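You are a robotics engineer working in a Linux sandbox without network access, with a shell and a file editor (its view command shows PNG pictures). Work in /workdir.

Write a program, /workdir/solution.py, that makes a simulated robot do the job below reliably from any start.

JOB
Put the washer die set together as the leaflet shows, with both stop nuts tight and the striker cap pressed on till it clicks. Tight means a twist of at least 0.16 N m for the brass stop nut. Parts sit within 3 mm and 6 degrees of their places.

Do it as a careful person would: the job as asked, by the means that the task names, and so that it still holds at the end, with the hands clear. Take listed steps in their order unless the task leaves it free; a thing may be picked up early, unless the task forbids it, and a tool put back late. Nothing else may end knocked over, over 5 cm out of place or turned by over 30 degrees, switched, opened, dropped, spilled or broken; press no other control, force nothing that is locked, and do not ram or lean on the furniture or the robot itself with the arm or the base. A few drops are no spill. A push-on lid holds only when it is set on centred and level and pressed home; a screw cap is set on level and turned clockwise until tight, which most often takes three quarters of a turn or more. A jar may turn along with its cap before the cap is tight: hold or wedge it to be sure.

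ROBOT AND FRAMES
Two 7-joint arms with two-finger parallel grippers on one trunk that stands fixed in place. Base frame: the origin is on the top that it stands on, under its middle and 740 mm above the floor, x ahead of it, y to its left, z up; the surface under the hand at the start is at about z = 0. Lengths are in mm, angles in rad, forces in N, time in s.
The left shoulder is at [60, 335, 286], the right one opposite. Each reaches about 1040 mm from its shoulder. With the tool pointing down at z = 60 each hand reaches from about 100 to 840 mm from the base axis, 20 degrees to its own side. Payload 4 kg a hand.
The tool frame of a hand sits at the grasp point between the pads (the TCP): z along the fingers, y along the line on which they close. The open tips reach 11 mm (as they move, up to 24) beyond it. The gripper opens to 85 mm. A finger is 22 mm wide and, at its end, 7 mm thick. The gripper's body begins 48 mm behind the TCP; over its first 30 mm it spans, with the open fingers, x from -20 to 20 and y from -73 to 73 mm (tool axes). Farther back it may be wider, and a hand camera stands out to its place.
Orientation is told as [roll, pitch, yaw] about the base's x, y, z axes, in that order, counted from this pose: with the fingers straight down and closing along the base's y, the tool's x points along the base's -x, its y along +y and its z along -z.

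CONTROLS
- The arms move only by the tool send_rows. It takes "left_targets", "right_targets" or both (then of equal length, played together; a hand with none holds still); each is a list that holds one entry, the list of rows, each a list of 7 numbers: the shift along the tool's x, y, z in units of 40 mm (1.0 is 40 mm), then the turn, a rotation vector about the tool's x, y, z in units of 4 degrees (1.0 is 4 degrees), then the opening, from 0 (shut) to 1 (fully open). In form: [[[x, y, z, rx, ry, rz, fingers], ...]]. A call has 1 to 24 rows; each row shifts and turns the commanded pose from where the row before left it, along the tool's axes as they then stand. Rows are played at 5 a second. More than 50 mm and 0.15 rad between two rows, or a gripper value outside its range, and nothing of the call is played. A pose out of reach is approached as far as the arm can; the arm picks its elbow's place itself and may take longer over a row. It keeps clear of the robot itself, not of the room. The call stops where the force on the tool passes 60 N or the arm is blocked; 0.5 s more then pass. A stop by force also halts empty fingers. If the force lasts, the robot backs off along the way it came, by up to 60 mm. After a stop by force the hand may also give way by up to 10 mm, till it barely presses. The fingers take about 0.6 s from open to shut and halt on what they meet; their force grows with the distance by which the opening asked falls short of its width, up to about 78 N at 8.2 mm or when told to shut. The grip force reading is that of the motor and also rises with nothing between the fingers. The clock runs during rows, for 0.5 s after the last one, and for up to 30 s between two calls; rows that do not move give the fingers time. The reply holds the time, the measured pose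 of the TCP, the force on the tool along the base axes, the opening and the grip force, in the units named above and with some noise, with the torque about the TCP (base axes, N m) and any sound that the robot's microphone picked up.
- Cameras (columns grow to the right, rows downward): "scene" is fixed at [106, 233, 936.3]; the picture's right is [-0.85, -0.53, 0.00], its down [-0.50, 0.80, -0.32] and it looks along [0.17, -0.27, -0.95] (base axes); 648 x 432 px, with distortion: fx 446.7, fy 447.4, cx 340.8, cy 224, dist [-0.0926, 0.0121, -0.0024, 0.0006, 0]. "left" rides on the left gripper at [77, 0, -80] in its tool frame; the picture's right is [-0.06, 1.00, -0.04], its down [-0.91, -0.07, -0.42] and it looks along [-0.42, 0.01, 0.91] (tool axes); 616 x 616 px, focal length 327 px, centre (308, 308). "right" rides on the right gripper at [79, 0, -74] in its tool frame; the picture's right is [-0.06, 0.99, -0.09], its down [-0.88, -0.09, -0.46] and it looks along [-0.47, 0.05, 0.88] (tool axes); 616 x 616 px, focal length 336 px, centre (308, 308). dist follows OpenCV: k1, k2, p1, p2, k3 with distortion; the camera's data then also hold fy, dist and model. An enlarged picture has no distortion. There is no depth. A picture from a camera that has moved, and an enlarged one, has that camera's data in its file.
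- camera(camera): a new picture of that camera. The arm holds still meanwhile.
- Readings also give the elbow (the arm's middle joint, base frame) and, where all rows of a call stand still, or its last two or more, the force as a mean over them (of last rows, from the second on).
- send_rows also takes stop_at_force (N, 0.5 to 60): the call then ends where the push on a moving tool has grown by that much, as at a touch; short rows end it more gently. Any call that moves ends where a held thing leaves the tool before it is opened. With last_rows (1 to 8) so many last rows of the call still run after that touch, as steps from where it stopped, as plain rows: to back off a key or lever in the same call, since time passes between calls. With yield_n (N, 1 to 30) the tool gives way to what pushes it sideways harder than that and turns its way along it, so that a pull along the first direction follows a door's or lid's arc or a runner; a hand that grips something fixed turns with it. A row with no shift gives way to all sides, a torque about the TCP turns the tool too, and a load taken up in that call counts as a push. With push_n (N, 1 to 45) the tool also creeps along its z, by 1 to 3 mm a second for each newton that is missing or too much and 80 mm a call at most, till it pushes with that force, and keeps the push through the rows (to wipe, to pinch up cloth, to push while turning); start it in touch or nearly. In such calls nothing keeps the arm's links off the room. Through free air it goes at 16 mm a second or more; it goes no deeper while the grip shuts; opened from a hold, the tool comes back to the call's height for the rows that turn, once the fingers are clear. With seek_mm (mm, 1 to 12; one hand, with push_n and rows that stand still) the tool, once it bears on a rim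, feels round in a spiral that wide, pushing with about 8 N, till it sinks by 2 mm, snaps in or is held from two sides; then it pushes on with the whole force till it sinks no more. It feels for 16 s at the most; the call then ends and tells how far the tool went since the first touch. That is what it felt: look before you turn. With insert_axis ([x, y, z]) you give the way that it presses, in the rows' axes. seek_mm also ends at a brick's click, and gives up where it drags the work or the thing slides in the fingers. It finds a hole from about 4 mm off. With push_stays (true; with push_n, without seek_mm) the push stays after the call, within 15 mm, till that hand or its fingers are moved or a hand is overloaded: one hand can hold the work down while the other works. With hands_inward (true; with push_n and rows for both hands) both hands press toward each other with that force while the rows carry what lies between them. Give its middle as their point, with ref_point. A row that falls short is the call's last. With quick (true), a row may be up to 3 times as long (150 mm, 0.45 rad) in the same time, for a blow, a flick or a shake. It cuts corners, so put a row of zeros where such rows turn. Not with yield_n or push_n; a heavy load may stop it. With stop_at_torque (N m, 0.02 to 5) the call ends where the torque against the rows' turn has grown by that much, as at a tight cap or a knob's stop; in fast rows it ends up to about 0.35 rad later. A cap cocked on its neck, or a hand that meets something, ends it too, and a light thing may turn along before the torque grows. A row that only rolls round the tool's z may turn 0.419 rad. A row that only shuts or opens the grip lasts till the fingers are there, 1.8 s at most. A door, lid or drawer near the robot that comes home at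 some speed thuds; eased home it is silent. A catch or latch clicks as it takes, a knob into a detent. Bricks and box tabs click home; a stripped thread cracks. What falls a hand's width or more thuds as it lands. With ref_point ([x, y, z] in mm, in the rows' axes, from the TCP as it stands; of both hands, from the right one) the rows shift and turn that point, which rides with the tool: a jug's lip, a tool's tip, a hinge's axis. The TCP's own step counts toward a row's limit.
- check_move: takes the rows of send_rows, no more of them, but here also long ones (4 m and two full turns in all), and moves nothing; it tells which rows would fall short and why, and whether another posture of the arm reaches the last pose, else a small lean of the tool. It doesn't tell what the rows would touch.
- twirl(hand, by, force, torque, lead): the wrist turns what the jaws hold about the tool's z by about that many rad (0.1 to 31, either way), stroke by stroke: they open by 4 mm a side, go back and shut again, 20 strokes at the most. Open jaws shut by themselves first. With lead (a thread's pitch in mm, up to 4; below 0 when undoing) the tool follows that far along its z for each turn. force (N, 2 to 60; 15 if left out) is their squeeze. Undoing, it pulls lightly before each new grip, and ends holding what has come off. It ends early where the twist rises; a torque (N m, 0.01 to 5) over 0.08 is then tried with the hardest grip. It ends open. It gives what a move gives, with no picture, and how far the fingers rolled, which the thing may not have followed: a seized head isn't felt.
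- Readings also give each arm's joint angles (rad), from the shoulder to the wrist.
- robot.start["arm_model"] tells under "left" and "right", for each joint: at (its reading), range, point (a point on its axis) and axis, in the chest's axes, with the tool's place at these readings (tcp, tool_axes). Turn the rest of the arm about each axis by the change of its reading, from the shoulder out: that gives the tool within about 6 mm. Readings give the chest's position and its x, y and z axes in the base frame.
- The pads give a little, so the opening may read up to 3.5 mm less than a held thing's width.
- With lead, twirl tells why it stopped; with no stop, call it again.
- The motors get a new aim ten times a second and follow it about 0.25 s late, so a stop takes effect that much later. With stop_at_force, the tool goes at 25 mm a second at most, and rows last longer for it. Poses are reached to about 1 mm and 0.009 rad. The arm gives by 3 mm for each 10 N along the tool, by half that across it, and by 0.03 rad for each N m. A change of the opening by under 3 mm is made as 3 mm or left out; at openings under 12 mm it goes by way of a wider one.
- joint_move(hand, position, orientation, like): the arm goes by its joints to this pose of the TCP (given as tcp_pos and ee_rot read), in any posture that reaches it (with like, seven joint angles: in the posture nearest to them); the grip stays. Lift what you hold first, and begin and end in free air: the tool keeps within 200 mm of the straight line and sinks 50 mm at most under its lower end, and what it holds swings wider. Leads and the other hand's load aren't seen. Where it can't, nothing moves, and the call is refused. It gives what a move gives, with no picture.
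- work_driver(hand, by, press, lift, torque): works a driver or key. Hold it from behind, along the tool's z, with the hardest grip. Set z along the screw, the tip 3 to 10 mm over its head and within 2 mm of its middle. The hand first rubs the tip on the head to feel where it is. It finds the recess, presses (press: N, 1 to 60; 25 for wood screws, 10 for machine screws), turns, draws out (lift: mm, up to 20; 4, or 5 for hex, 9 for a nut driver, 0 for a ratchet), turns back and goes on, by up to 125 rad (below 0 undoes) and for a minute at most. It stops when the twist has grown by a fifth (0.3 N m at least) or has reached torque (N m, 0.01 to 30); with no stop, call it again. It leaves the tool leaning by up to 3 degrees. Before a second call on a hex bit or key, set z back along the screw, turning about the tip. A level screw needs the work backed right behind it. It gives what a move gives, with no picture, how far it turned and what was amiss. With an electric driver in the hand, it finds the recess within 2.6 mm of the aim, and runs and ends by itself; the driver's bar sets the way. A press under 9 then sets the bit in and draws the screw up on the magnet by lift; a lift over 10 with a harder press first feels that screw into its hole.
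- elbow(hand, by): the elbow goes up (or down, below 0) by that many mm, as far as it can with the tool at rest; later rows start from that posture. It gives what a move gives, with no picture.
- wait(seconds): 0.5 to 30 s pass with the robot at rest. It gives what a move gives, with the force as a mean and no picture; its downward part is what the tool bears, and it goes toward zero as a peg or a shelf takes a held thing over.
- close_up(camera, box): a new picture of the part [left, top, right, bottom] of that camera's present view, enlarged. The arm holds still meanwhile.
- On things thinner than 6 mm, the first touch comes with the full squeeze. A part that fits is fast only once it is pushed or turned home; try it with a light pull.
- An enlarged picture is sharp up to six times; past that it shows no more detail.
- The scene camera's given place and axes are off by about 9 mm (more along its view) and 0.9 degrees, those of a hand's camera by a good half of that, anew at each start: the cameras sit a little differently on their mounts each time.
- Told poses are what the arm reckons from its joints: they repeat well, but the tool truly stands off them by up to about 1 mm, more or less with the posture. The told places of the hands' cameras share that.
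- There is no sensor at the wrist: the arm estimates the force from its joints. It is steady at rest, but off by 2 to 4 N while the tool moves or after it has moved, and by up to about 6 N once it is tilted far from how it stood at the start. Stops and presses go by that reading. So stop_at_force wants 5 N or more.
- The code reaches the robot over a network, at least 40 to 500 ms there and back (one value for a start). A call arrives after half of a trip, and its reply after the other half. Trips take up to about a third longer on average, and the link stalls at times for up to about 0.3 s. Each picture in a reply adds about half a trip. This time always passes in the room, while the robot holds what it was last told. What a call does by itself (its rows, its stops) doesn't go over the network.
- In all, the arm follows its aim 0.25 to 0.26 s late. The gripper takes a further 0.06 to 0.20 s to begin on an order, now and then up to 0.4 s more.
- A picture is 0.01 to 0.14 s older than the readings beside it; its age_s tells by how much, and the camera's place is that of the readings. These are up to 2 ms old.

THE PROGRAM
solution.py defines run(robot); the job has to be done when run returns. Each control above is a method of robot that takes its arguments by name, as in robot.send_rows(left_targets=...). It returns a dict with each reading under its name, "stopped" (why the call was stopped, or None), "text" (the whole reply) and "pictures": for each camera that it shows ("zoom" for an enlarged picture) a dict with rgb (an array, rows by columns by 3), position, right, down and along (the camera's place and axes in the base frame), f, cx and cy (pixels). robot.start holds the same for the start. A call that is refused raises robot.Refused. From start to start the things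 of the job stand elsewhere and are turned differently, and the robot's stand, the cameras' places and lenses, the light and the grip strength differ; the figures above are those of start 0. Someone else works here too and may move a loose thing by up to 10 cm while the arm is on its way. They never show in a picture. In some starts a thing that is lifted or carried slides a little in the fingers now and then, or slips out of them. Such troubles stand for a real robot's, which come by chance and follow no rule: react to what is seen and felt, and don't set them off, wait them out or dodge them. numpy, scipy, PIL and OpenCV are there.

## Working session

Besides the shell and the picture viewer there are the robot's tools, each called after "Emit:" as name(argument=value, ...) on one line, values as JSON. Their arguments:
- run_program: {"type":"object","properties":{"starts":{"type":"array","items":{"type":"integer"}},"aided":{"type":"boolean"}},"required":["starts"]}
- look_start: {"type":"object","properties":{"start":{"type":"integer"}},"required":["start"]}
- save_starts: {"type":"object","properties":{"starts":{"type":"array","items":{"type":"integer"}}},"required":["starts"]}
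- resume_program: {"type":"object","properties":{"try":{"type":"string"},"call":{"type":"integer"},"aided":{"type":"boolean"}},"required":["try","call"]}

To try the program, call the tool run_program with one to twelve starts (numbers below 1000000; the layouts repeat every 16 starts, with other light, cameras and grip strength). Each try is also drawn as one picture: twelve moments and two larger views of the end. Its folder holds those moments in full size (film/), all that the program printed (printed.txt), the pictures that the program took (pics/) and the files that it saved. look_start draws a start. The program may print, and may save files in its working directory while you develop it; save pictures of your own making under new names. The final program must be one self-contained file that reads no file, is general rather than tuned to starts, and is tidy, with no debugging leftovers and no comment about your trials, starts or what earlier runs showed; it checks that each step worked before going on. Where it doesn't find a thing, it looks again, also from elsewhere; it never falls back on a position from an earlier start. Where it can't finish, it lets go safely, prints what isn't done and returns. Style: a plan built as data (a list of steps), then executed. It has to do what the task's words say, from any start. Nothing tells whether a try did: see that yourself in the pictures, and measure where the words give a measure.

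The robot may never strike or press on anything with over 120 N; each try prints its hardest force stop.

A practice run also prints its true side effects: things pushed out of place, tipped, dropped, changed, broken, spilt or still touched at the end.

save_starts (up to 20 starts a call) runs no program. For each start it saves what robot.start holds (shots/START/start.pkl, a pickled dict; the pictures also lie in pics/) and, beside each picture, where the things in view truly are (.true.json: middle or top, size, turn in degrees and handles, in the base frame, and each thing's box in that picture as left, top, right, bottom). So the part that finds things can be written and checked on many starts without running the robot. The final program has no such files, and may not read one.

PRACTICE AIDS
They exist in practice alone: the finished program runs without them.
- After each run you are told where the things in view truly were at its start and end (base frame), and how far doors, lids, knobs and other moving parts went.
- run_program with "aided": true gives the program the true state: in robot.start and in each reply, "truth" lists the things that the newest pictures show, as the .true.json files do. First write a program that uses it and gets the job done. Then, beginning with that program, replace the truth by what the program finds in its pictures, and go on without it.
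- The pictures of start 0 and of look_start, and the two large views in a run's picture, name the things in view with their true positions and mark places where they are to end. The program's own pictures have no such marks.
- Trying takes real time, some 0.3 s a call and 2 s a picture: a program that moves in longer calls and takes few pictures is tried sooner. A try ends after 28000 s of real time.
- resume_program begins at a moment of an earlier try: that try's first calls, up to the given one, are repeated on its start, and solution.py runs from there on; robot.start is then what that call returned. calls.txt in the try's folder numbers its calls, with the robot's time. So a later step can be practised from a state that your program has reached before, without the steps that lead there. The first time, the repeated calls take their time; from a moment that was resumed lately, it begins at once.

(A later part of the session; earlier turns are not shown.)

```bash
cd /workdir && cat src/3_search.py src/4_arm.py
```

```text
# ---------------------------------------------------------------- searching in pictures

BEARINGS = 8
TINTS = ("blue", "red", "yellow", "dark", "steel", "mirror")
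HUES_AND_SHADE = np.array([[1, 0, 0.1], [-1, -1, 0.1], [0, 1, 0.1]])    # from the logarithms of rgb
LIKELY, SURE = 0.28, 0.42                                               # merits of a fit
ROUGHLY = {"reaches": (2.5, 1.5, 0.8), "slack": (4, 0.2)}
FINELY = {"reaches": (1.2, 0.7, 0.4, 0.25)}


def ramp(values, low, high):
    return np.clip((values - low) / (high - low), 0, 1)


def ranked(results):
    """(score, pose) results, best first."""
    return sorted(results, key=lambda result: -result[0])


def best_of(results):
    return ranked(results)[0]


def tints(colours):
    """How well colours suit each of TINTS, from 0 to 1."""
    red, green, blue = np.moveaxis(colours + 8, -1, 0)
    most, least = colours.max(-1) + 8, colours.min(-1) + 8
    glare = ramp(np.minimum(red, green), 235, 255)
    return np.stack([ramp(blue / red, 1.15, 1.45) * ramp(blue / green, 1.0, 1.15),
                     ramp(red / green, 1.3, 1.6) * ramp(blue / green, 0.6, 0.8),
                     np.maximum(ramp(green / blue, 1.25, 1.6) * ramp(red / green, 0.85, 0.97),
                                0.8 * glare),
                     ramp(most, 170, 115) * ramp(green / red, 1.35, 1.15),
                     ramp(least / most, 0.5, 0.8),
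                     ramp(least / most, 0.3, 0.6)], -1)


class Chart:
    """Edges and tints of several views, laid over each other on a ground plan at any height.

    The edges of the known (shape, pose) things are left out.
    """

    def __init__(self, views, low, high, pitch, known=()):
        self.low, self.pitch = np.array(low, float), pitch
        self.size = np.ceil((np.array(high) - low) / pitch).astype(int)
        self.layers = [self.flatten(view, known) for view in views]
        self.levels = {}
        self.vacant = np.ones(self.size[::-1], np.uint8)

    def occupy(self, shape, placed):
        """Leaves the ground that a thing stands on out of later searches."""
        cells = np.int32((carry(placed, shape.points)[:, :2] - self.low) / self.pitch)
        cv2.fillConvexPoly(self.vacant, cv2.convexHull(cells), 0)

    def flatten(self, view, known):
        """A view's edge strengths by bearing, its tints and its coverage, cast on the plane z = 0."""
        pitch, corner = self.pitch / 2, self.low - 40
        columns, rows = 2 * self.size + int(80 / pitch)
        x, y = np.meshgrid(*(corner[i] + pitch * np.arange(n) for i, n in enumerate((columns, rows))))
        pixels = view.project(np.dstack([x, y, 0 * x]))
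        shown = np.uint8(view.shows(pixels.reshape(-1, 2)).reshape(x.shape))
        shown = cv2.erode(shown, np.ones((5, 5), np.uint8))
        plan = cv2.GaussianBlur(view.colours(pixels), (0, 0), 0.6)
        by_x, by_y = (cv2.Scharr(plan, -1, *order, scale=1 / 32) for order in ((1, 0), (0, 1)))
        xx, xy, yy = ((one * two).sum(-1) for one, two in ((by_x, by_x), (by_x, by_y), (by_y, by_y)))
        fresh = cv2.remap(view.unexplained(known), np.float32(pixels), None, cv2.INTER_NEAREST)
        channels = []
        for angle in np.arange(BEARINGS) * np.pi / BEARINGS:
            cos, sin = float(np.cos(angle)), float(np.sin(angle))
            across = xx * sin ** 2 - 2 * xy * cos * sin + yy * cos ** 2
            channels.append(fresh * across / (across + 5 * (xx + yy - across) + 60))
        layer = np.dstack([*channels, tints(plan), shown]) * shown[..., None]
        return np.uint8(255 * np.clip(layer, 0, 1)), corner, view.frame[:3, 3]

    def level(self, height):
        """The views' mean edge strengths and tints at a height."""
        height = 2 * self.pitch * round(height / (2 * self.pitch))
        if height not in self.levels:
            total = np.float32(0)
            for layer, corner, eye in self.layers:
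                scale = eye[2] / max(eye[2] - height, 10)
                origin = (eye[:2] + (self.low - eye[:2]) * scale - corner) * 2 / self.pitch
                total = total + cv2.warpAffine(layer, np.c_[2 * scale * np.eye(2), origin], self.size,
                                               flags=cv2.INTER_LINEAR | cv2.WARP_INVERSE_MAP)
            mean = 255 * (total[..., :-1] + 8) / (total[..., -1:] + 40)
            self.levels[height] = np.moveaxis(mean, -1, 0).astype(np.uint8, order="C")
        return self.levels[height]

    def tally(self, points, channels):
        """For every cell, the mean of the channels at the points, taken from that cell."""
        columns, rows = self.size
        total = np.zeros((rows, columns), np.uint16)
        for point, channel in zip(points, channels):
            x, y = round(point[0] / self.pitch), round(point[1] / self.pitch)
            if abs(x) < columns and abs(y) < rows:
                source = self.level(point[2])[channel, max(y, 0):rows + y, max(x, 0):columns + x]
                total[max(-y, 0):rows - y, max(-x, 0):columns - x] += source
        return total * np.float32(1 / (255 * max(len(points), 1)))

    def search(self, shape, stances, tint=None, count=1, spacing=0):
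        """The best places for a shape, as (score, pose), best first.

        stances are poses over the origin: the rotations and heights to try. Each gives count
        places, at least spacing apart.
        """
        found = []
        for stance in stances:
            points, tangents = shape.edges(carry(inverse(stance), 600 * Z))
            points, tangents = carry(stance, points), tangents @ stance[:3, :3].T
            keep = np.flatnonzero((np.abs(tangents[:, 2]) < 0.9) & (points[:, 2] < 130))
            keep = keep[::len(keep) // 90 + 1]
            bearings = np.arctan2(tangents[keep, 1], tangents[keep, 0]) * BEARINGS / np.pi
            score = self.tally(points[keep], np.round(bearings).astype(int) % BEARINGS) * self.vacant
            if tint:
                flesh = carry(stance, shape.flesh)
                score *= 0.3 + 0.7 * self.tally(flesh, [BEARINGS + TINTS.index(tint)] * len(flesh))
            for _ in range(count):
                _, best, _, cell = cv2.minMaxLoc(score)
                found.append((best, shift([*(self.low + self.pitch * np.array(cell)), 0]) @ stance))
                cv2.circle(score, cell, int(spacing / self.pitch), 0, -1)
        return ranked(found)


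def level_stances(yaws, heights, rotation=np.eye(3)):
    return [pose(spin(np.radians(yaw) * Z) @ rotation, height * Z)
            for yaw in yaws for height in heights]


def attitudes(kind):
    """Rotations in which a part may lie: on any face, or tilted over an edge."""
    if kind.round:
        tilts = [(tilt, 0) for tilt in (0, 20, 45, 68, 88, 112, 135, 160, 180)]
    else:
        slope = np.degrees(12 / kind.shape.radius)
        tilts = [(0, 0), (22, 0), (45, 0), (90, 0), (180, 0), (0, slope), (0, 2 * slope), (0, 90)]
    result = []
    for roll, pitch in tilts:
        if kind.reversible and (roll > 90 or pitch == 90):
            continue
        lever = kind.shape.radius * (np.sin(np.radians(roll)) if kind.round else 1.2)
        yaws = spread(0, np.pi if (roll % 180, pitch) == (0, 0) else 2 * np.pi, 7 / max(lever, 1))
        result += [spin(yaw * Z) @ spin(np.radians([roll, pitch, 0])) for yaw in yaws]
    return result


def resting_stances(kind, floors):
    return [pose(rotation, (floor - kind.shape.lowest(pose(rotation))) * Z)
            for rotation in attitudes(kind) for floor in floors]


def tint_share(kind, placed, views):
    shares = []
    for view in views:
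        pixels = view.project(carry(placed, kind.shape.flesh))
        shares.extend(tints(view.colours(pixels[None]))[0, view.shows(pixels), TINTS.index(kind.tint)])
    return np.mean(shares) if shares else 0.0


def measure(kind, guess, views, **options):
    """Fits a part to the views. Gives its merit, from 0 to 1, and its pose."""
    placed, share = fit(kind.shape, guess, views, **options)
    return share * min(1, 0.3 + tint_share(kind, placed, views)), placed


def distinctness(shape, placed, views):
    """The share of a thing's pixels whose colours are not also found just round it."""
    shares = []
    for view in views:
        within, outline = (view.project(carry(placed, points)) for points in (shape.flesh, shape.points))
        within, margin = within[view.shows(within)], 8 * view.focal / apart(view.frame, placed)
        if len(within):
            axes = np.linspace(outline.min(0) - margin, outline.max(0) + margin, 28).T
            grid, sides = np.dstack(np.meshgrid(*axes)).reshape(-1, 2), ConvexHull(outline).equations
            off = (grid @ sides[:, :2].T + sides[:, 2]).max(1) / margin
            around = grid[(off > 0.25) & (off < 1)]
            within, around = (np.log(view.colours(pixels[None])[0] + 12) @ HUES_AND_SHADE
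                              for pixels in (within, around))
            nearest = np.sort(cdist(within, around), axis=1)[:, len(around) // 25]
            shares.extend(ramp(nearest, 0.04, 0.12))
    return np.mean(shares) if shares else 0.0


def rests(shape, placed, obstacles, give):
    """Tells whether a thing lies on something, to within give, and takes no other thing's room."""
    supports = [thing for thing in obstacles if thing[0] is not LEAFLET_STAND]
    return (all(apart(placed, there) > 15 for other, there in obstacles if other is shape)
            and clearance(shape, placed, obstacles, 0) > -give
            and clearance(shape, shift((1 - give) * Z) @ placed, supports, 1) < 1)


def appraise(kind, guess, views, obstacles, **options):
    """Like measure, for a loose part: it also has to rest somewhere and stand out from the ground."""
    merit, placed = measure(kind, guess, views, **options)
    merit *= min(1, 0.2 + distinctness(kind.shape, placed, views))
    return merit * (1 if rests(kind.shape, placed, obstacles, 5) else 0.3), placed


def sift(kind, results):
    """The (merit, pose) results, best first, less those that overlap a better one."""
    kept = []
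    for merit, placed in ranked(results):
        others = [(kind.shape, other) for _, other in kept]
        if all(apart(placed, other) > 15 for _, other in others) \
                and clearance(kind.shape, placed, others) > -2.5:
            kept.append((merit, placed))
    return kept


def candidates(kind, chart, views, floors, obstacles, spacing):
    """Yields rough poses in which a part may rest among the obstacles, the likeliest first."""
    found = chart.search(kind.shape, resting_stances(kind, floors), kind.tint, 5, spacing)[:500]
    for _, guess in ranked((score * distinctness(kind.shape, guess, views), guess)
                           for score, guess in found):
        if rests(kind.shape, guess, obstacles, 6):
            yield guess


def sightings(kind, chart, views, floors, obstacles):
    """The places where an overview seems to show a part, as (merit, pose), best first."""
    tried = []
    for guess in candidates(kind, chart, views, floors, obstacles, 25):
        if sum(apart(guess, other) < 20 for other in tried) < 5:
            tried.append(guess)
        if len(tried) == 36:
            break
    return sift(kind, (appraise(kind, guess, views, obstacles, **ROUGHLY) for guess in tried))


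def locate(kind, expected, span, views, floors, obstacles):
    """The best (merit, pose) of a part within span of where it is expected, from close views."""
    chart = Chart(views, expected[:2, 3] - span - 15, expected[:2, 3] + span + 15, 1.5)
    guesses = candidates(kind, chart, views, floors, obstacles, 5)
    results = [appraise(kind, expected, views, obstacles)]
    for count in 20, 180:
        rough = ranked(appraise(kind, guess, views, obstacles, **ROUGHLY)
                       for guess in itertools.islice(guesses, count))
        results += [appraise(kind, kind.righted(placed), views, obstacles, **FINELY)
                    for _, placed in rough[:3]]
        if best_of(results)[0] > SURE:
            break
    merit, placed = best_of(results)
    air = clearance(kind.shape, placed, obstacles)
    return merit, shift((np.clip(air, -1, 1) - air) * Z) @ kind.righted(placed)


# ---------------------------------------------------------------- the arms

UPPER_ARM, FOREARM, WRIST_TO_TCP = 420.8, 314.3, 309.5
JOINT_LOW = np.array([-2.9, 0.1, -2.9, 0.25, -2.3, 0.2, -3.0])
JOINT_HIGH = np.array([2.9, 2.1, 2.9, 2.5, 2.3, 2.0, 3.0])
FULL_GAP = 85.0
SWING_HEIGHT = 300.0


class Setback(Exception):
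    """A try at something has failed; it may be tried anew."""


class Hand:
    """One arm with its gripper and camera."""

    def __init__(self, robot, name):
        self.robot, self.name = robot, name
        self.side = 1 if name == "left" else -1
        self.reply = robot.start
        self.aim = self.tool
        self.opening = min(self.gap, FULL_GAP)
        self.sounds = ""
        self.lens = Lens(robot.start["pictures"][name], self.tool)
        base = robot.start["arm_model"][name]["point"][0]
        self.shoulder = np.add(robot.start["chest position"], (base[0], base[1], 0))

    def reading(self, name):
        return np.array(self.reply[f"{self.name}_{name}"])

    @property
    def tool(self):
        turned = Rotation.from_euler("xyz", self.reading("ee_rot")).as_matrix()
        return pose(turned @ FINGERS_DOWN, self.reading("tcp_pos"))

    @property
    def gap(self):
        return float(self.reading("finger_gap"))

    @property
    def holding(self):
        return self.gap > self.opening + 3 and self.reading("finger_force") > 8

    def postures(self, tools):
        """The best joint angles for each tool pose, and their strain (inf: out of reach)."""
        swivels = np.linspace(-0.8, 1.2, 11)
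        tools = np.repeat(np.reshape(tools, (-1, 4, 4)), len(swivels), axis=0)
        swivel = np.resize(swivels, len(tools))
        wrist = tools[:, :3, 3] - WRIST_TO_TCP * tools[:, :3, 2] - self.shoulder
        cos = (norm(wrist) ** 2 - UPPER_ARM ** 2 - FOREARM ** 2) / (2 * UPPER_ARM * FOREARM)
        bend = np.arccos(np.clip(cos, -1, 1))
        rise = np.arctan2(FOREARM * np.sin(bend), UPPER_ARM + FOREARM * np.cos(bend))
        heading, dip = np.arctan2(wrist[:, 1], wrist[:, 0]), np.arccos(unit(wrist)[:, 2])
        upper = (Rotation.from_euler("ZYZ", np.c_[heading, dip, -self.side * swivel])
                 * Rotation.from_rotvec(np.outer(-rise, Y)))
        lower = upper * Rotation.from_rotvec(np.outer(bend, Y))
        flange = lower.inv() * Rotation.from_matrix(tools[:, :3, :3] * (-1, -1, 1))
        joints = np.c_[upper.as_euler("ZYZ"), bend, flange.as_euler("ZYZ")]
        joints[:, ::2] *= self.side * np.array([-1, 1, 1, 1])
        margin = np.minimum(joints - JOINT_LOW, JOINT_HIGH - joints)
        strain = (np.maximum(0, 1 - margin / 0.45) ** 2).sum(1) + (swivel - 0.35) ** 2
        strain = np.where(margin.min(1) > 0, strain, np.inf).reshape(-1, len(swivels))
        best = np.arange(len(strain)) * len(swivels) + strain.argmin(1)
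        return joints[best], strain.min(1)

    def strain(self, tools):
        return self.postures(tools)[1]

    def path(self, targets, stride, turn):
        """Poses in even steps through the targets; the wrist rolls the way that it has room for."""
        here, roll, result = self.aim, self.reading("joint angles")[6], []
        for target in targets:
            lean = swing(here[:3, 2], target[:3, 2])
            twist = spin_of((spin(lean) @ here[:3, :3]).T @ target[:3, :3])[2]
            (joints,), (strain,) = self.postures(target)
            if np.isfinite(strain) and abs(twist) > 0.3:
                twist += 2 * np.pi * round((self.side * (joints[6] - roll) - twist) / (2 * np.pi))
            count = int(max(apart(here, target) / stride, np.hypot(norm(lean), twist) / turn)) + 1
            for share in np.arange(1, count + 1) / count:
                result.append(pose(spin(share * lean) @ here[:3, :3] @ spin(share * twist * Z),
                                   (1 - share) * here[:3, 3] + share * target[:3, 3]))
            here, roll = target, roll + self.side * twist
        return result

    def rows(self, poses):
        steps = [inverse(last) @ new for last, new in itertools.pairwise([self.aim, *poses])]
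        rows = [np.r_[step[:3, 3] / 40, spin_of(step[:3, :3]) / np.radians(4),
                      self.opening / FULL_GAP].tolist() for step in steps]
        return {f"{self.name}_targets": [rows]}

    def note(self, reply, aim=None):
        """Takes in a reply, and keeps track of the pose that the arm is commanded to."""
        self.reply = reply
        self.sounds += str(reply.get("heard", ""))
        if aim is None or reply["stopped"] or apart(aim, self.tool) > 2.5:
            self.aim = self.tool
        else:
            error = inverse(aim) @ self.tool
            self.aim = aim @ nudge(0.5 * np.r_[error[:3, 3], spin_of(error[:3, :3])])

    def play(self, poses, **options):
        """Sends the poses as rows. Gives the reason if the arm stopped on the way."""
        for first in range(0, len(poses), 24):
            batch = poses[first:first + 24]
            self.note(self.robot.send_rows(**self.rows(batch), **options), batch[-1])
            if self.reply["stopped"]:
                break
        return self.reply["stopped"]

    def can_go(self, *targets):
        poses = self.path(targets, 1000, 0.8)
        return len(poses) <= 24 and "short" not in self.robot.check_move(**self.rows(poses))["text"]

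    def go(self, *targets, stride=35):
        """Moves through free air, and comes to rest at the last target."""
        goal = targets[-1]
        for way, allowed in (targets, 1.5), ([goal], 1.5), ([goal], 3):
            stopped = self.play([*self.path(way, stride, 0.14), goal])
            if stopped:
                raise Setback(f"the {self.name} hand was stopped: {stopped}")
            error = inverse(goal) @ self.tool
            if max(norm(error[:3, 3]), 70 * norm(spin_of(error[:3, :3]))) < allowed:
                return
        raise Setback(f"the {self.name} hand fell short")

    def feel(self, target, force, stride=5):
        """Moves slowly toward the target. Tells whether it met something on the way."""
        return bool(self.play(self.path([target], stride, 0.05), stop_at_force=force))

    def hold_still(self, count, **options):
        """Rows that stand still, for a push or a search by touch."""
        self.note(self.robot.send_rows(**self.rows([self.aim] * count), **options))

    def grip(self, opening):
        self.opening = float(np.clip(opening, 0, FULL_GAP))
        self.play([self.aim])

    def twirl(self, **options):
        self.note(self.robot.twirl(hand=self.name, **options))
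        self.opening = self.gap

    def tighten(self, opening, torque):
        """Grips, and rolls slowly clockwise. Tells whether the torque stopped it twice running."""
        stops, clear = 0, self.opening
        if self.side * self.reading("joint angles")[6] > JOINT_HIGH[6] - 1.2:
            self.go(self.aim @ pose(spin(-1.2 * Z)))
        self.grip(opening)
        for _ in range(4):
            if stops < 2:
                stopped = self.play([self.aim @ pose(spin(0.014 * row * Z)) for row in range(1, 25)],
                                    stop_at_torque=torque)
                stops = stops + 1 if stopped and "torque" in stopped else 0
        self.grip(clear)
        return stops == 2

    def withdraw(self):
        """Lowers whatever the fingers still hold until it bears, lets go, and rises."""
        if self.holding:
            self.feel(shift(-self.aim[2, 3] * Z) @ self.aim, 7, stride=4)
            self.grip(self.gap + 12)
        if self.aim[2, 3] < SWING_HEIGHT - 10:
            back = self.aim @ shift(-20 * Z)
            self.play(self.path([back, self.raised(SWING_HEIGHT, back)], 20, 0.14))
        self.grip(FULL_GAP)

    def raised(self, height, tool=None):
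        tool = self.aim if tool is None else tool
        return shift(Z * max(0, height - tool[2, 3])) @ tool

    def swing_to(self, target):
        """Rises, then goes by the joints to a high pose, in the arm's best posture for it."""
        (joints,), (strain,) = self.postures(target)
        like = {"like": joints.tolist()} if np.isfinite(strain) else {}
        if self.aim[2, 3] < SWING_HEIGHT - 10:
            self.play(self.path([self.raised(SWING_HEIGHT)], 35, 0.14))
        angles = Rotation.from_matrix(target[:3, :3] @ FINGERS_DOWN).as_euler("xyz")
        try:
            self.note(self.robot.joint_move(hand=self.name, position=target[:3, 3].tolist(),
                                            orientation=angles.tolist(), **like), target)
        except self.robot.Refused:
            self.go(target)
        if apart(self.tool, target) > 10:
            raise Setback(f"the {self.name} arm did not get round")

    def approach(self, target):
        """Brings the empty hand to a pose from above."""
        lean = norm(spin_of(self.aim[:3, :3].T @ target[:3, :3]))
        if apart(self.aim, target) > 25 or lean > 0.3:
            self.swing_to(self.raised(SWING_HEIGHT, target))
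        self.go(target)

    def park(self):
        rest = pose(spin(0.9 * self.side * Z) @ FINGERS_DOWN, (380, 560 * self.side, 330))
        if apart(self.tool, rest) > 20:
            self.swing_to(rest)

    def look(self, points=None, margin=10.0, screens=()):
        """A picture, enlarged round the points if there are any."""
        if points is not None:
            lens = self.lens
            local = carry(inverse(self.tool @ lens.mount @ lens.correction), points)
            depth = np.maximum(local[:, 2:], 30)
            pixels = lens.centre + lens.focal * local[:, :2] / depth
            low, high = pixels.min(0), pixels.max(0)
            side = int(max((high - low).max() + 2 * margin * lens.focal / depth.mean(), 130))
            if side < lens.size.min():
                corner = np.clip((low + high - side) / 2, 0, lens.size - side).astype(int)
                box = np.r_[corner, corner + side].tolist()
                reply = self.robot.close_up(camera=self.name, box=box)
                return View(reply["pictures"]["zoom"], lens, self.gap, screens)
        reply = self.robot.camera(camera=self.name)
        return View(reply["pictures"][self.name], self.lens, self.gap, screens)
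```

```bash
cd /workdir && cat src/5_grasps.py src/6_bench.py
```

```text
# ---------------------------------------------------------------- choosing grasps

PAD_HALF_WIDTH, PAD_OVERSHOOT = 11.0, 7.0
STANDOFF, MOST_COST = 45.0, 20.0

# grasp is the tool's pose in the part's frame; source and target are poses of the part.
Move = namedtuple("Move", "cost hand grasp width opening source target")


def grasps_for(kind, most_pitch):
    """Ways to hold a part, as (cost, tool pose in the part's frame, width), cheapest first."""
    result, pitches = [], np.radians(range(-most_pitch, most_pitch + 1, 15))
    for rank, band in enumerate(kind.bands):
        depths = [depth for depth in (20, 13, 11, 9, 6.5) if depth <= band.high - band.low + 3]
        for pitch, depth in itertools.product(pitches, depths):
            cos, sin = np.cos(pitch), np.sin(pitch)
            cover = 1 / max(abs(cos) / PAD_OVERSHOOT, abs(sin) / PAD_HALF_WIDTH)
            height = band.high - depth + cover if cos > -0.1 else band.low + depth - cover
            grasp = pose(spin(band.yaw * Z) @ spin(pitch * Y) @ FINGERS_DOWN, height * Z)
            grasp = grasp @ shift((PAD_OVERSHOOT - tip_reach(band.width)) * Z)
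            result.append((2 * rank + 1.5 * abs(pitch) + 12 / depth, grasp, band.width))
    return sorted(result, key=lambda item: item[0])


def end_grasps(kind):
    """Ways to hold a round part, that lies on its side, by its two ends."""
    length = np.ptp(kind.shape.points[:, 2])
    grasp = pose(spin(np.pi / 2 * X)) @ shift((2 - tip_reach(length)) * Z)
    return [(6, grasp, length)] if kind.round else []


def crowding(hand, gap, tool, obstacles):
    """A cost for how near the hand comes to the obstacles; inf where it may touch them."""
    cost = 0.0
    for shape, least, ample in zip(hand.lens.hand_shapes(gap), (1.2, 5), (3, 20)):
        room = clearance(shape, tool, obstacles, ample)
        if room < least:
            return np.inf
        cost += ((ample - room) / (ample - least)) ** 2
    return cost


def handiest(hand, places, grasp, gaps, obstacles, limit=MOST_COST):
    """Of the poses of a part, the one where a grasp costs least, as (cost, pose)."""
    tools = places @ grasp
    lean = np.arccos(np.clip(-tools[:, 2, 2], -1, 1))
    best = limit, None
    places, tools, lean = places[lean < 1.2], tools[lean < 1.2], lean[lean < 1.2]
    if len(tools):
        costs = hand.strain(tools) + hand.strain(shift(130 * Z) @ tools) + 2 * lean ** 2
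        for index in np.argsort(costs):
            cost, tool = costs[index], tools[index]
            for gap, back in (gaps[0], 0), (gaps[1], 0), (gaps[1], 20), (gaps[1], STANDOFF):
                if cost < best[0]:
                    cost += 0.5 * crowding(hand, gap, tool @ shift(-back * Z), obstacles)
            if cost < best[0]:
                best = cost, places[index]
    return best


def plan_move(hands, kind, placed, goals, obstacles, grasps):
    """The cheapest way to take a part from where it is to one of the goals, or None."""
    sources = kind.likenesses(placed)
    targets = np.vstack([kind.likenesses(goal) for goal in goals])
    hands = sorted(hands, key=lambda hand: norm(hand.shoulder - placed[:3, 3]))
    best = None
    for (cost, grasp, width), hand in itertools.product(grasps, hands):
        cost += 0.7 * hands.index(hand) + max(0, -hand.side * placed[1, 3] / 200) ** 2
        for spare, extra in (18, 0), (9, 1), (5, 3):
            gaps = width, min(width + spare, FULL_GAP)
            limit = (best.cost if best else MOST_COST) - cost - extra
            if limit < 0 or crowding(hand, width + 4, grasp, [(kind.shape, np.eye(4))]) == np.inf:
                continue
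            taking, source = handiest(hand, sources, grasp, gaps, obstacles, limit)
            if source is not None:
                leaving, target = handiest(hand, targets, grasp, gaps, obstacles, limit - taking)
                if target is not None:
                    best = Move(cost + extra + taking + leaving, hand, grasp, *gaps, source, target)
    return best


# ---------------------------------------------------------------- knowing the workplace

SLIDING = (5, 5, 0.01, 1e-4, 1e-4, 0.05)        # the slack of a thing that stays on its floor


@dataclass(eq=False)
class Part:
    kind: Kind
    placed: np.ndarray


class Bench:
    """Where things are, and the looking that finds it out."""

    def __init__(self, robot):
        self.robot = robot
        self.hands = [Hand(robot, name) for name in ("left", "right")]
        self.board = self.shoe = self.leaflet = None
        self.fitted = {}        # seat: the part's pose in the shoe's frame
        self.fastened = set()
        self.loose = []

    def call(self, hand):
        """Makes room for a hand by parking the other one."""
        for other in self.hands:
            if other is not hand:
                other.park()
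        return hand

    def clear_hands(self):
        for hand in self.hands:
            hand.withdraw()

    def assembly(self, shoe):
        fitted = [(seat.kind.shape, shoe @ placed) for seat, placed in self.fitted.items()]
        return [(SHOE, shoe), *fitted]

    def things(self, but=None):
        loose = [(part.kind.shape, part.placed) for part in self.loose if part is not but]
        return [(HOLDER, self.board), *self.assembly(self.shoe), *loose]

    def obstacles(self, but=None):
        fixed = [(GROUND, self.board), (LEAFLET_STAND, self.leaflet), (ROBOT_BODY, np.eye(4))]
        return fixed + self.things(but)

    def overview(self, hand, turn):
        """Pictures of the hand's half of the table; each turn takes them from other places."""
        views = []
        for x, y, yaw in (370, 280, 0.3), (340, 30, 0.0):
            x, y = x + 35 * np.sin(2 * turn), y + 60 * np.sin(turn)
            rotation = spin(hand.side * yaw * Z) @ spin(0.15 * Y) @ FINGERS_DOWN
            self.call(hand).swing_to(pose(rotation, (x, hand.side * y, 380)))
            views.append(hand.look())
        return views

    def search_shoe(self, views, height):
        chart = Chart(views, self.board[:2, 3] - (250, 350), self.board[:2, 3] + (250, 350), 2.5)
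        found = chart.search(SHOE, level_stances(range(-180, 0, 2), [height]), "steel")
        return found[0][1]

    def calibrate_hand(self, hand, turn):
        """Calibrates a hand's camera on the board and the shoe. Gives its overview and the shoe."""
        lens = hand.lens
        lens.correction = np.eye(4)
        views = self.overview(hand, turn)
        find_pads(lens, views)
        stances = level_stances(np.arange(-120, -59, 1.5), (-10, 0, 10, 20, 30))
        _, board = Chart(views, (0, -550), (750, 550), 5).search(BOARD, stances)[0]
        self.board, = calibrate(lens, views, [(BOARD, board)], (6, 4, 2, 1))
        things = [(BOARD, self.board), (SHOE, self.search_shoe(views, self.board[2, 3]))]
        self.board, shoe = calibrate(lens, views, things, (2, 1, 0.5))
        near = []
        for yaw, height in (0.5, 300), (2.0, 210), (3.5, 210):
            above = pose(spin(hand.side * yaw * Z) @ FINGERS_DOWN, shoe[:3, 3] + height * Z)
            hand.swing_to(hand.raised(SWING_HEIGHT, above))
            hand.go(above)
            near.append(hand.look(carry(shoe, SHOE.points)))
        shoe, = calibrate(lens, views + near, [(SHOE, shoe)], (2, 1.2, 0.7, 0.4, 0.25))
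        if fit(SHOE, shoe, near, (0.4,), SLIDING)[1] < SURE:
            raise Setback("the die shoe was not found")
        return views, shoe

    def find_fixtures(self, turn):
        """Finds the board, the shoe and the leaflet. Gives the overview that it took."""
        (left, first), (right, second) = (self.calibrate_hand(hand, turn) for hand in self.hands)
        if apart(first, second) > 6:
            raise Setback("the hands disagree on where the die shoe is")
        views = left + right
        self.shoe = pose(second[:3, :3], (first[:3, 3] + second[:3, 3]) / 2)
        self.board[2, 3] = self.shoe[2, 3]
        self.board, _ = fit(BOARD, self.board, views, (3, 2, 1), SLIDING)
        stances = level_stances(range(-130, -49), [self.board[2, 3] - BOARD_THICKNESS + 1],
                                spin(LEAFLET_SLOPE * X))
        _, leaflet = Chart(views, (300, -550), (800, 550), 3).search(LEAFLET, stances, "steel")[0]
        self.leaflet, _ = fit(LEAFLET, leaflet, views, (3, 2, 1), (3, 0.01))
        return views

    def follow_shoe(self, views):
        """Measures the shoe anew, with all that is fitted to it. Tells whether it was there."""
        shoe, share = fit(Group(self.assembly(np.eye(4))), self.shoe, views, slack=SLIDING)
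        if share > LIKELY:
            self.shoe = shoe
        return share > LIKELY

    def recover_shoe(self, views):
        """Finds the shoe in an overview, in case it has been moved."""
        whole, (x, y, z) = Group(self.assembly(np.eye(4))), self.shoe[:3, 3]
        chart = Chart(views, (x - 220, y - 220), (x + 220, y + 220), 2.5)
        _, found = chart.search(whole, level_stances(range(-90, 90, 2), [z], self.shoe[:3, :3]))[0]
        _, self.shoe = best_of(fit(whole, guess, views, (3, 2, 1), SLIDING)[::-1]
                               for guess in (self.shoe, found))

    def nearest_hand(self, place):
        return self.call(min(self.hands, key=lambda hand: norm(hand.shoulder - place)))

    def close_views(self, centre, span, screens):
        """Enlarged pictures of a place from two sides."""
        hand, views = self.nearest_hand(centre), []
        for side in SIDES:
            x, y = centre[0] + 60 + 30 * side, centre[1] + 90 * side * hand.side
            reached = np.clip(x, 300, 500)
            rotation = spin(0.3 * hand.side * Z) @ spin((0.15 + (reached - x) / 500) * Y)
            hand.swing_to(pose(rotation @ FINGERS_DOWN, (reached, y, SWING_HEIGHT)))
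            views.append(hand.look(centre + span * np.array([X, -X, Y, -Y]), 0, screens))
        return views

    def floors(self, place=None):
        """The heights that a part may rest on: table and board, and near it the assembly."""
        heights = [-BOARD_THICKNESS, 0]
        if place is not None and SHOE.distance(carry(inverse(self.shoe), place) * (1, 1, 0)) < 10:
            heights += [SHOE_TOP, *(placed[2, 3] + seat.kind.shape.points[:, 2].max()
                                    for seat, placed in self.fitted.items() if not seat.kind.round)]
        return self.shoe[2, 3] + np.array(heights)

    def inspect(self, part, doubt=18):
        """Has a close look round the place where a part may be. Gives the best (merit, pose)."""
        centre, span = part.placed[:3, 3], part.kind.shape.radius + doubt
        views = self.close_views(centre, span, self.things(part))
        return locate(part.kind, part.placed, span, views, self.floors(centre), self.obstacles(part))

    def confirm(self, kind, places, count):
        """Inspects (pose, doubt) places until count parts are sure. Keeps the best as loose parts."""
        found = []
        for guess, doubt in places:
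            sure = [placed for merit, placed in found if merit > SURE]
            if len(sure) < count and all(apart(guess, placed) > 25 for placed in sure):
                found = sift(kind, [*found, self.inspect(Part(kind, guess), doubt)])
        self.loose += [Part(kind, placed) for merit, placed in found[:count] if merit > LIKELY]

    def survey(self, seats, turn):
        """Finds the parts that these seats wait for. In later turns it takes nothing on trust."""
        if self.leaflet is None:
            views = self.find_fixtures(turn)
        else:
            views = [view for hand in self.hands for view in self.overview(hand, turn)]
            self.recover_shoe(views)
        self.loose, middle = [], self.board[1, 3]
        chart = Chart(views, (40, middle - 480), (660, middle + 480), 2,
                      [(BOARD, self.board), (LEAFLET, self.leaflet)])
        for kind in sorted({seat.kind for seat in seats},
                           key=lambda kind: (TINTS.index(kind.tint), -kind.shape.radius)):
            for thing in (LEAFLET, self.leaflet), *self.things():
                chart.occupy(*thing)
            homes = [self.shoe @ seat.pose(seat.proud) for seat in seats if seat.kind is kind]
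            found = sightings(kind, chart, views, self.floors(), self.obstacles())
            bar = max([SURE if turn < 2 else 1] + [merit + 0.15 for merit, _ in found[len(homes):]])
            plain = [Part(kind, placed) for merit, placed in found if merit > bar]
            self.loose += plain
            places = [*((placed, 25) for _, placed in found[len(plain):4]),
                      *((home, 18) for home in homes),
                      *((self.shoe @ shift((45 * side, 0, 50)), 50) for side in SIDES)]
            self.confirm(kind, places, len(homes) - len(plain))

    def parts(self, kind):
        return [part for part in self.loose if part.kind is kind]

    def free_spots(self, part):
        """Three roomy places, on the board or the table, to set a part down."""
        grid = np.array([(x, y, 0) for x in range(-390, 391, 15) for y in range(-105, 106, 15)])
        edge = np.maximum(np.abs(grid[:, 0]) - SLAB.high[0], np.abs(grid[:, 1]) - SLAB.high[1])
        grid[edge > 0, 2] = -BOARD_THICKNESS
        spots = carry(self.board, grid[np.abs(edge) > part.kind.shape.radius + 5])
        room = np.min([shape.distance(carry(inverse(placed), spots + 15 * Z))
                       for shape, placed in self.obstacles(part) if shape is not GROUND], 0)
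        worth = np.minimum(room, 110) - 0.1 * norm(spots - part.placed[:3, 3])
        chosen = []
        for _ in range(3):
            chosen.append(spots[np.argmax(worth)])
            worth[norm(spots - chosen[-1]) < 100] = -np.inf
        return chosen
```

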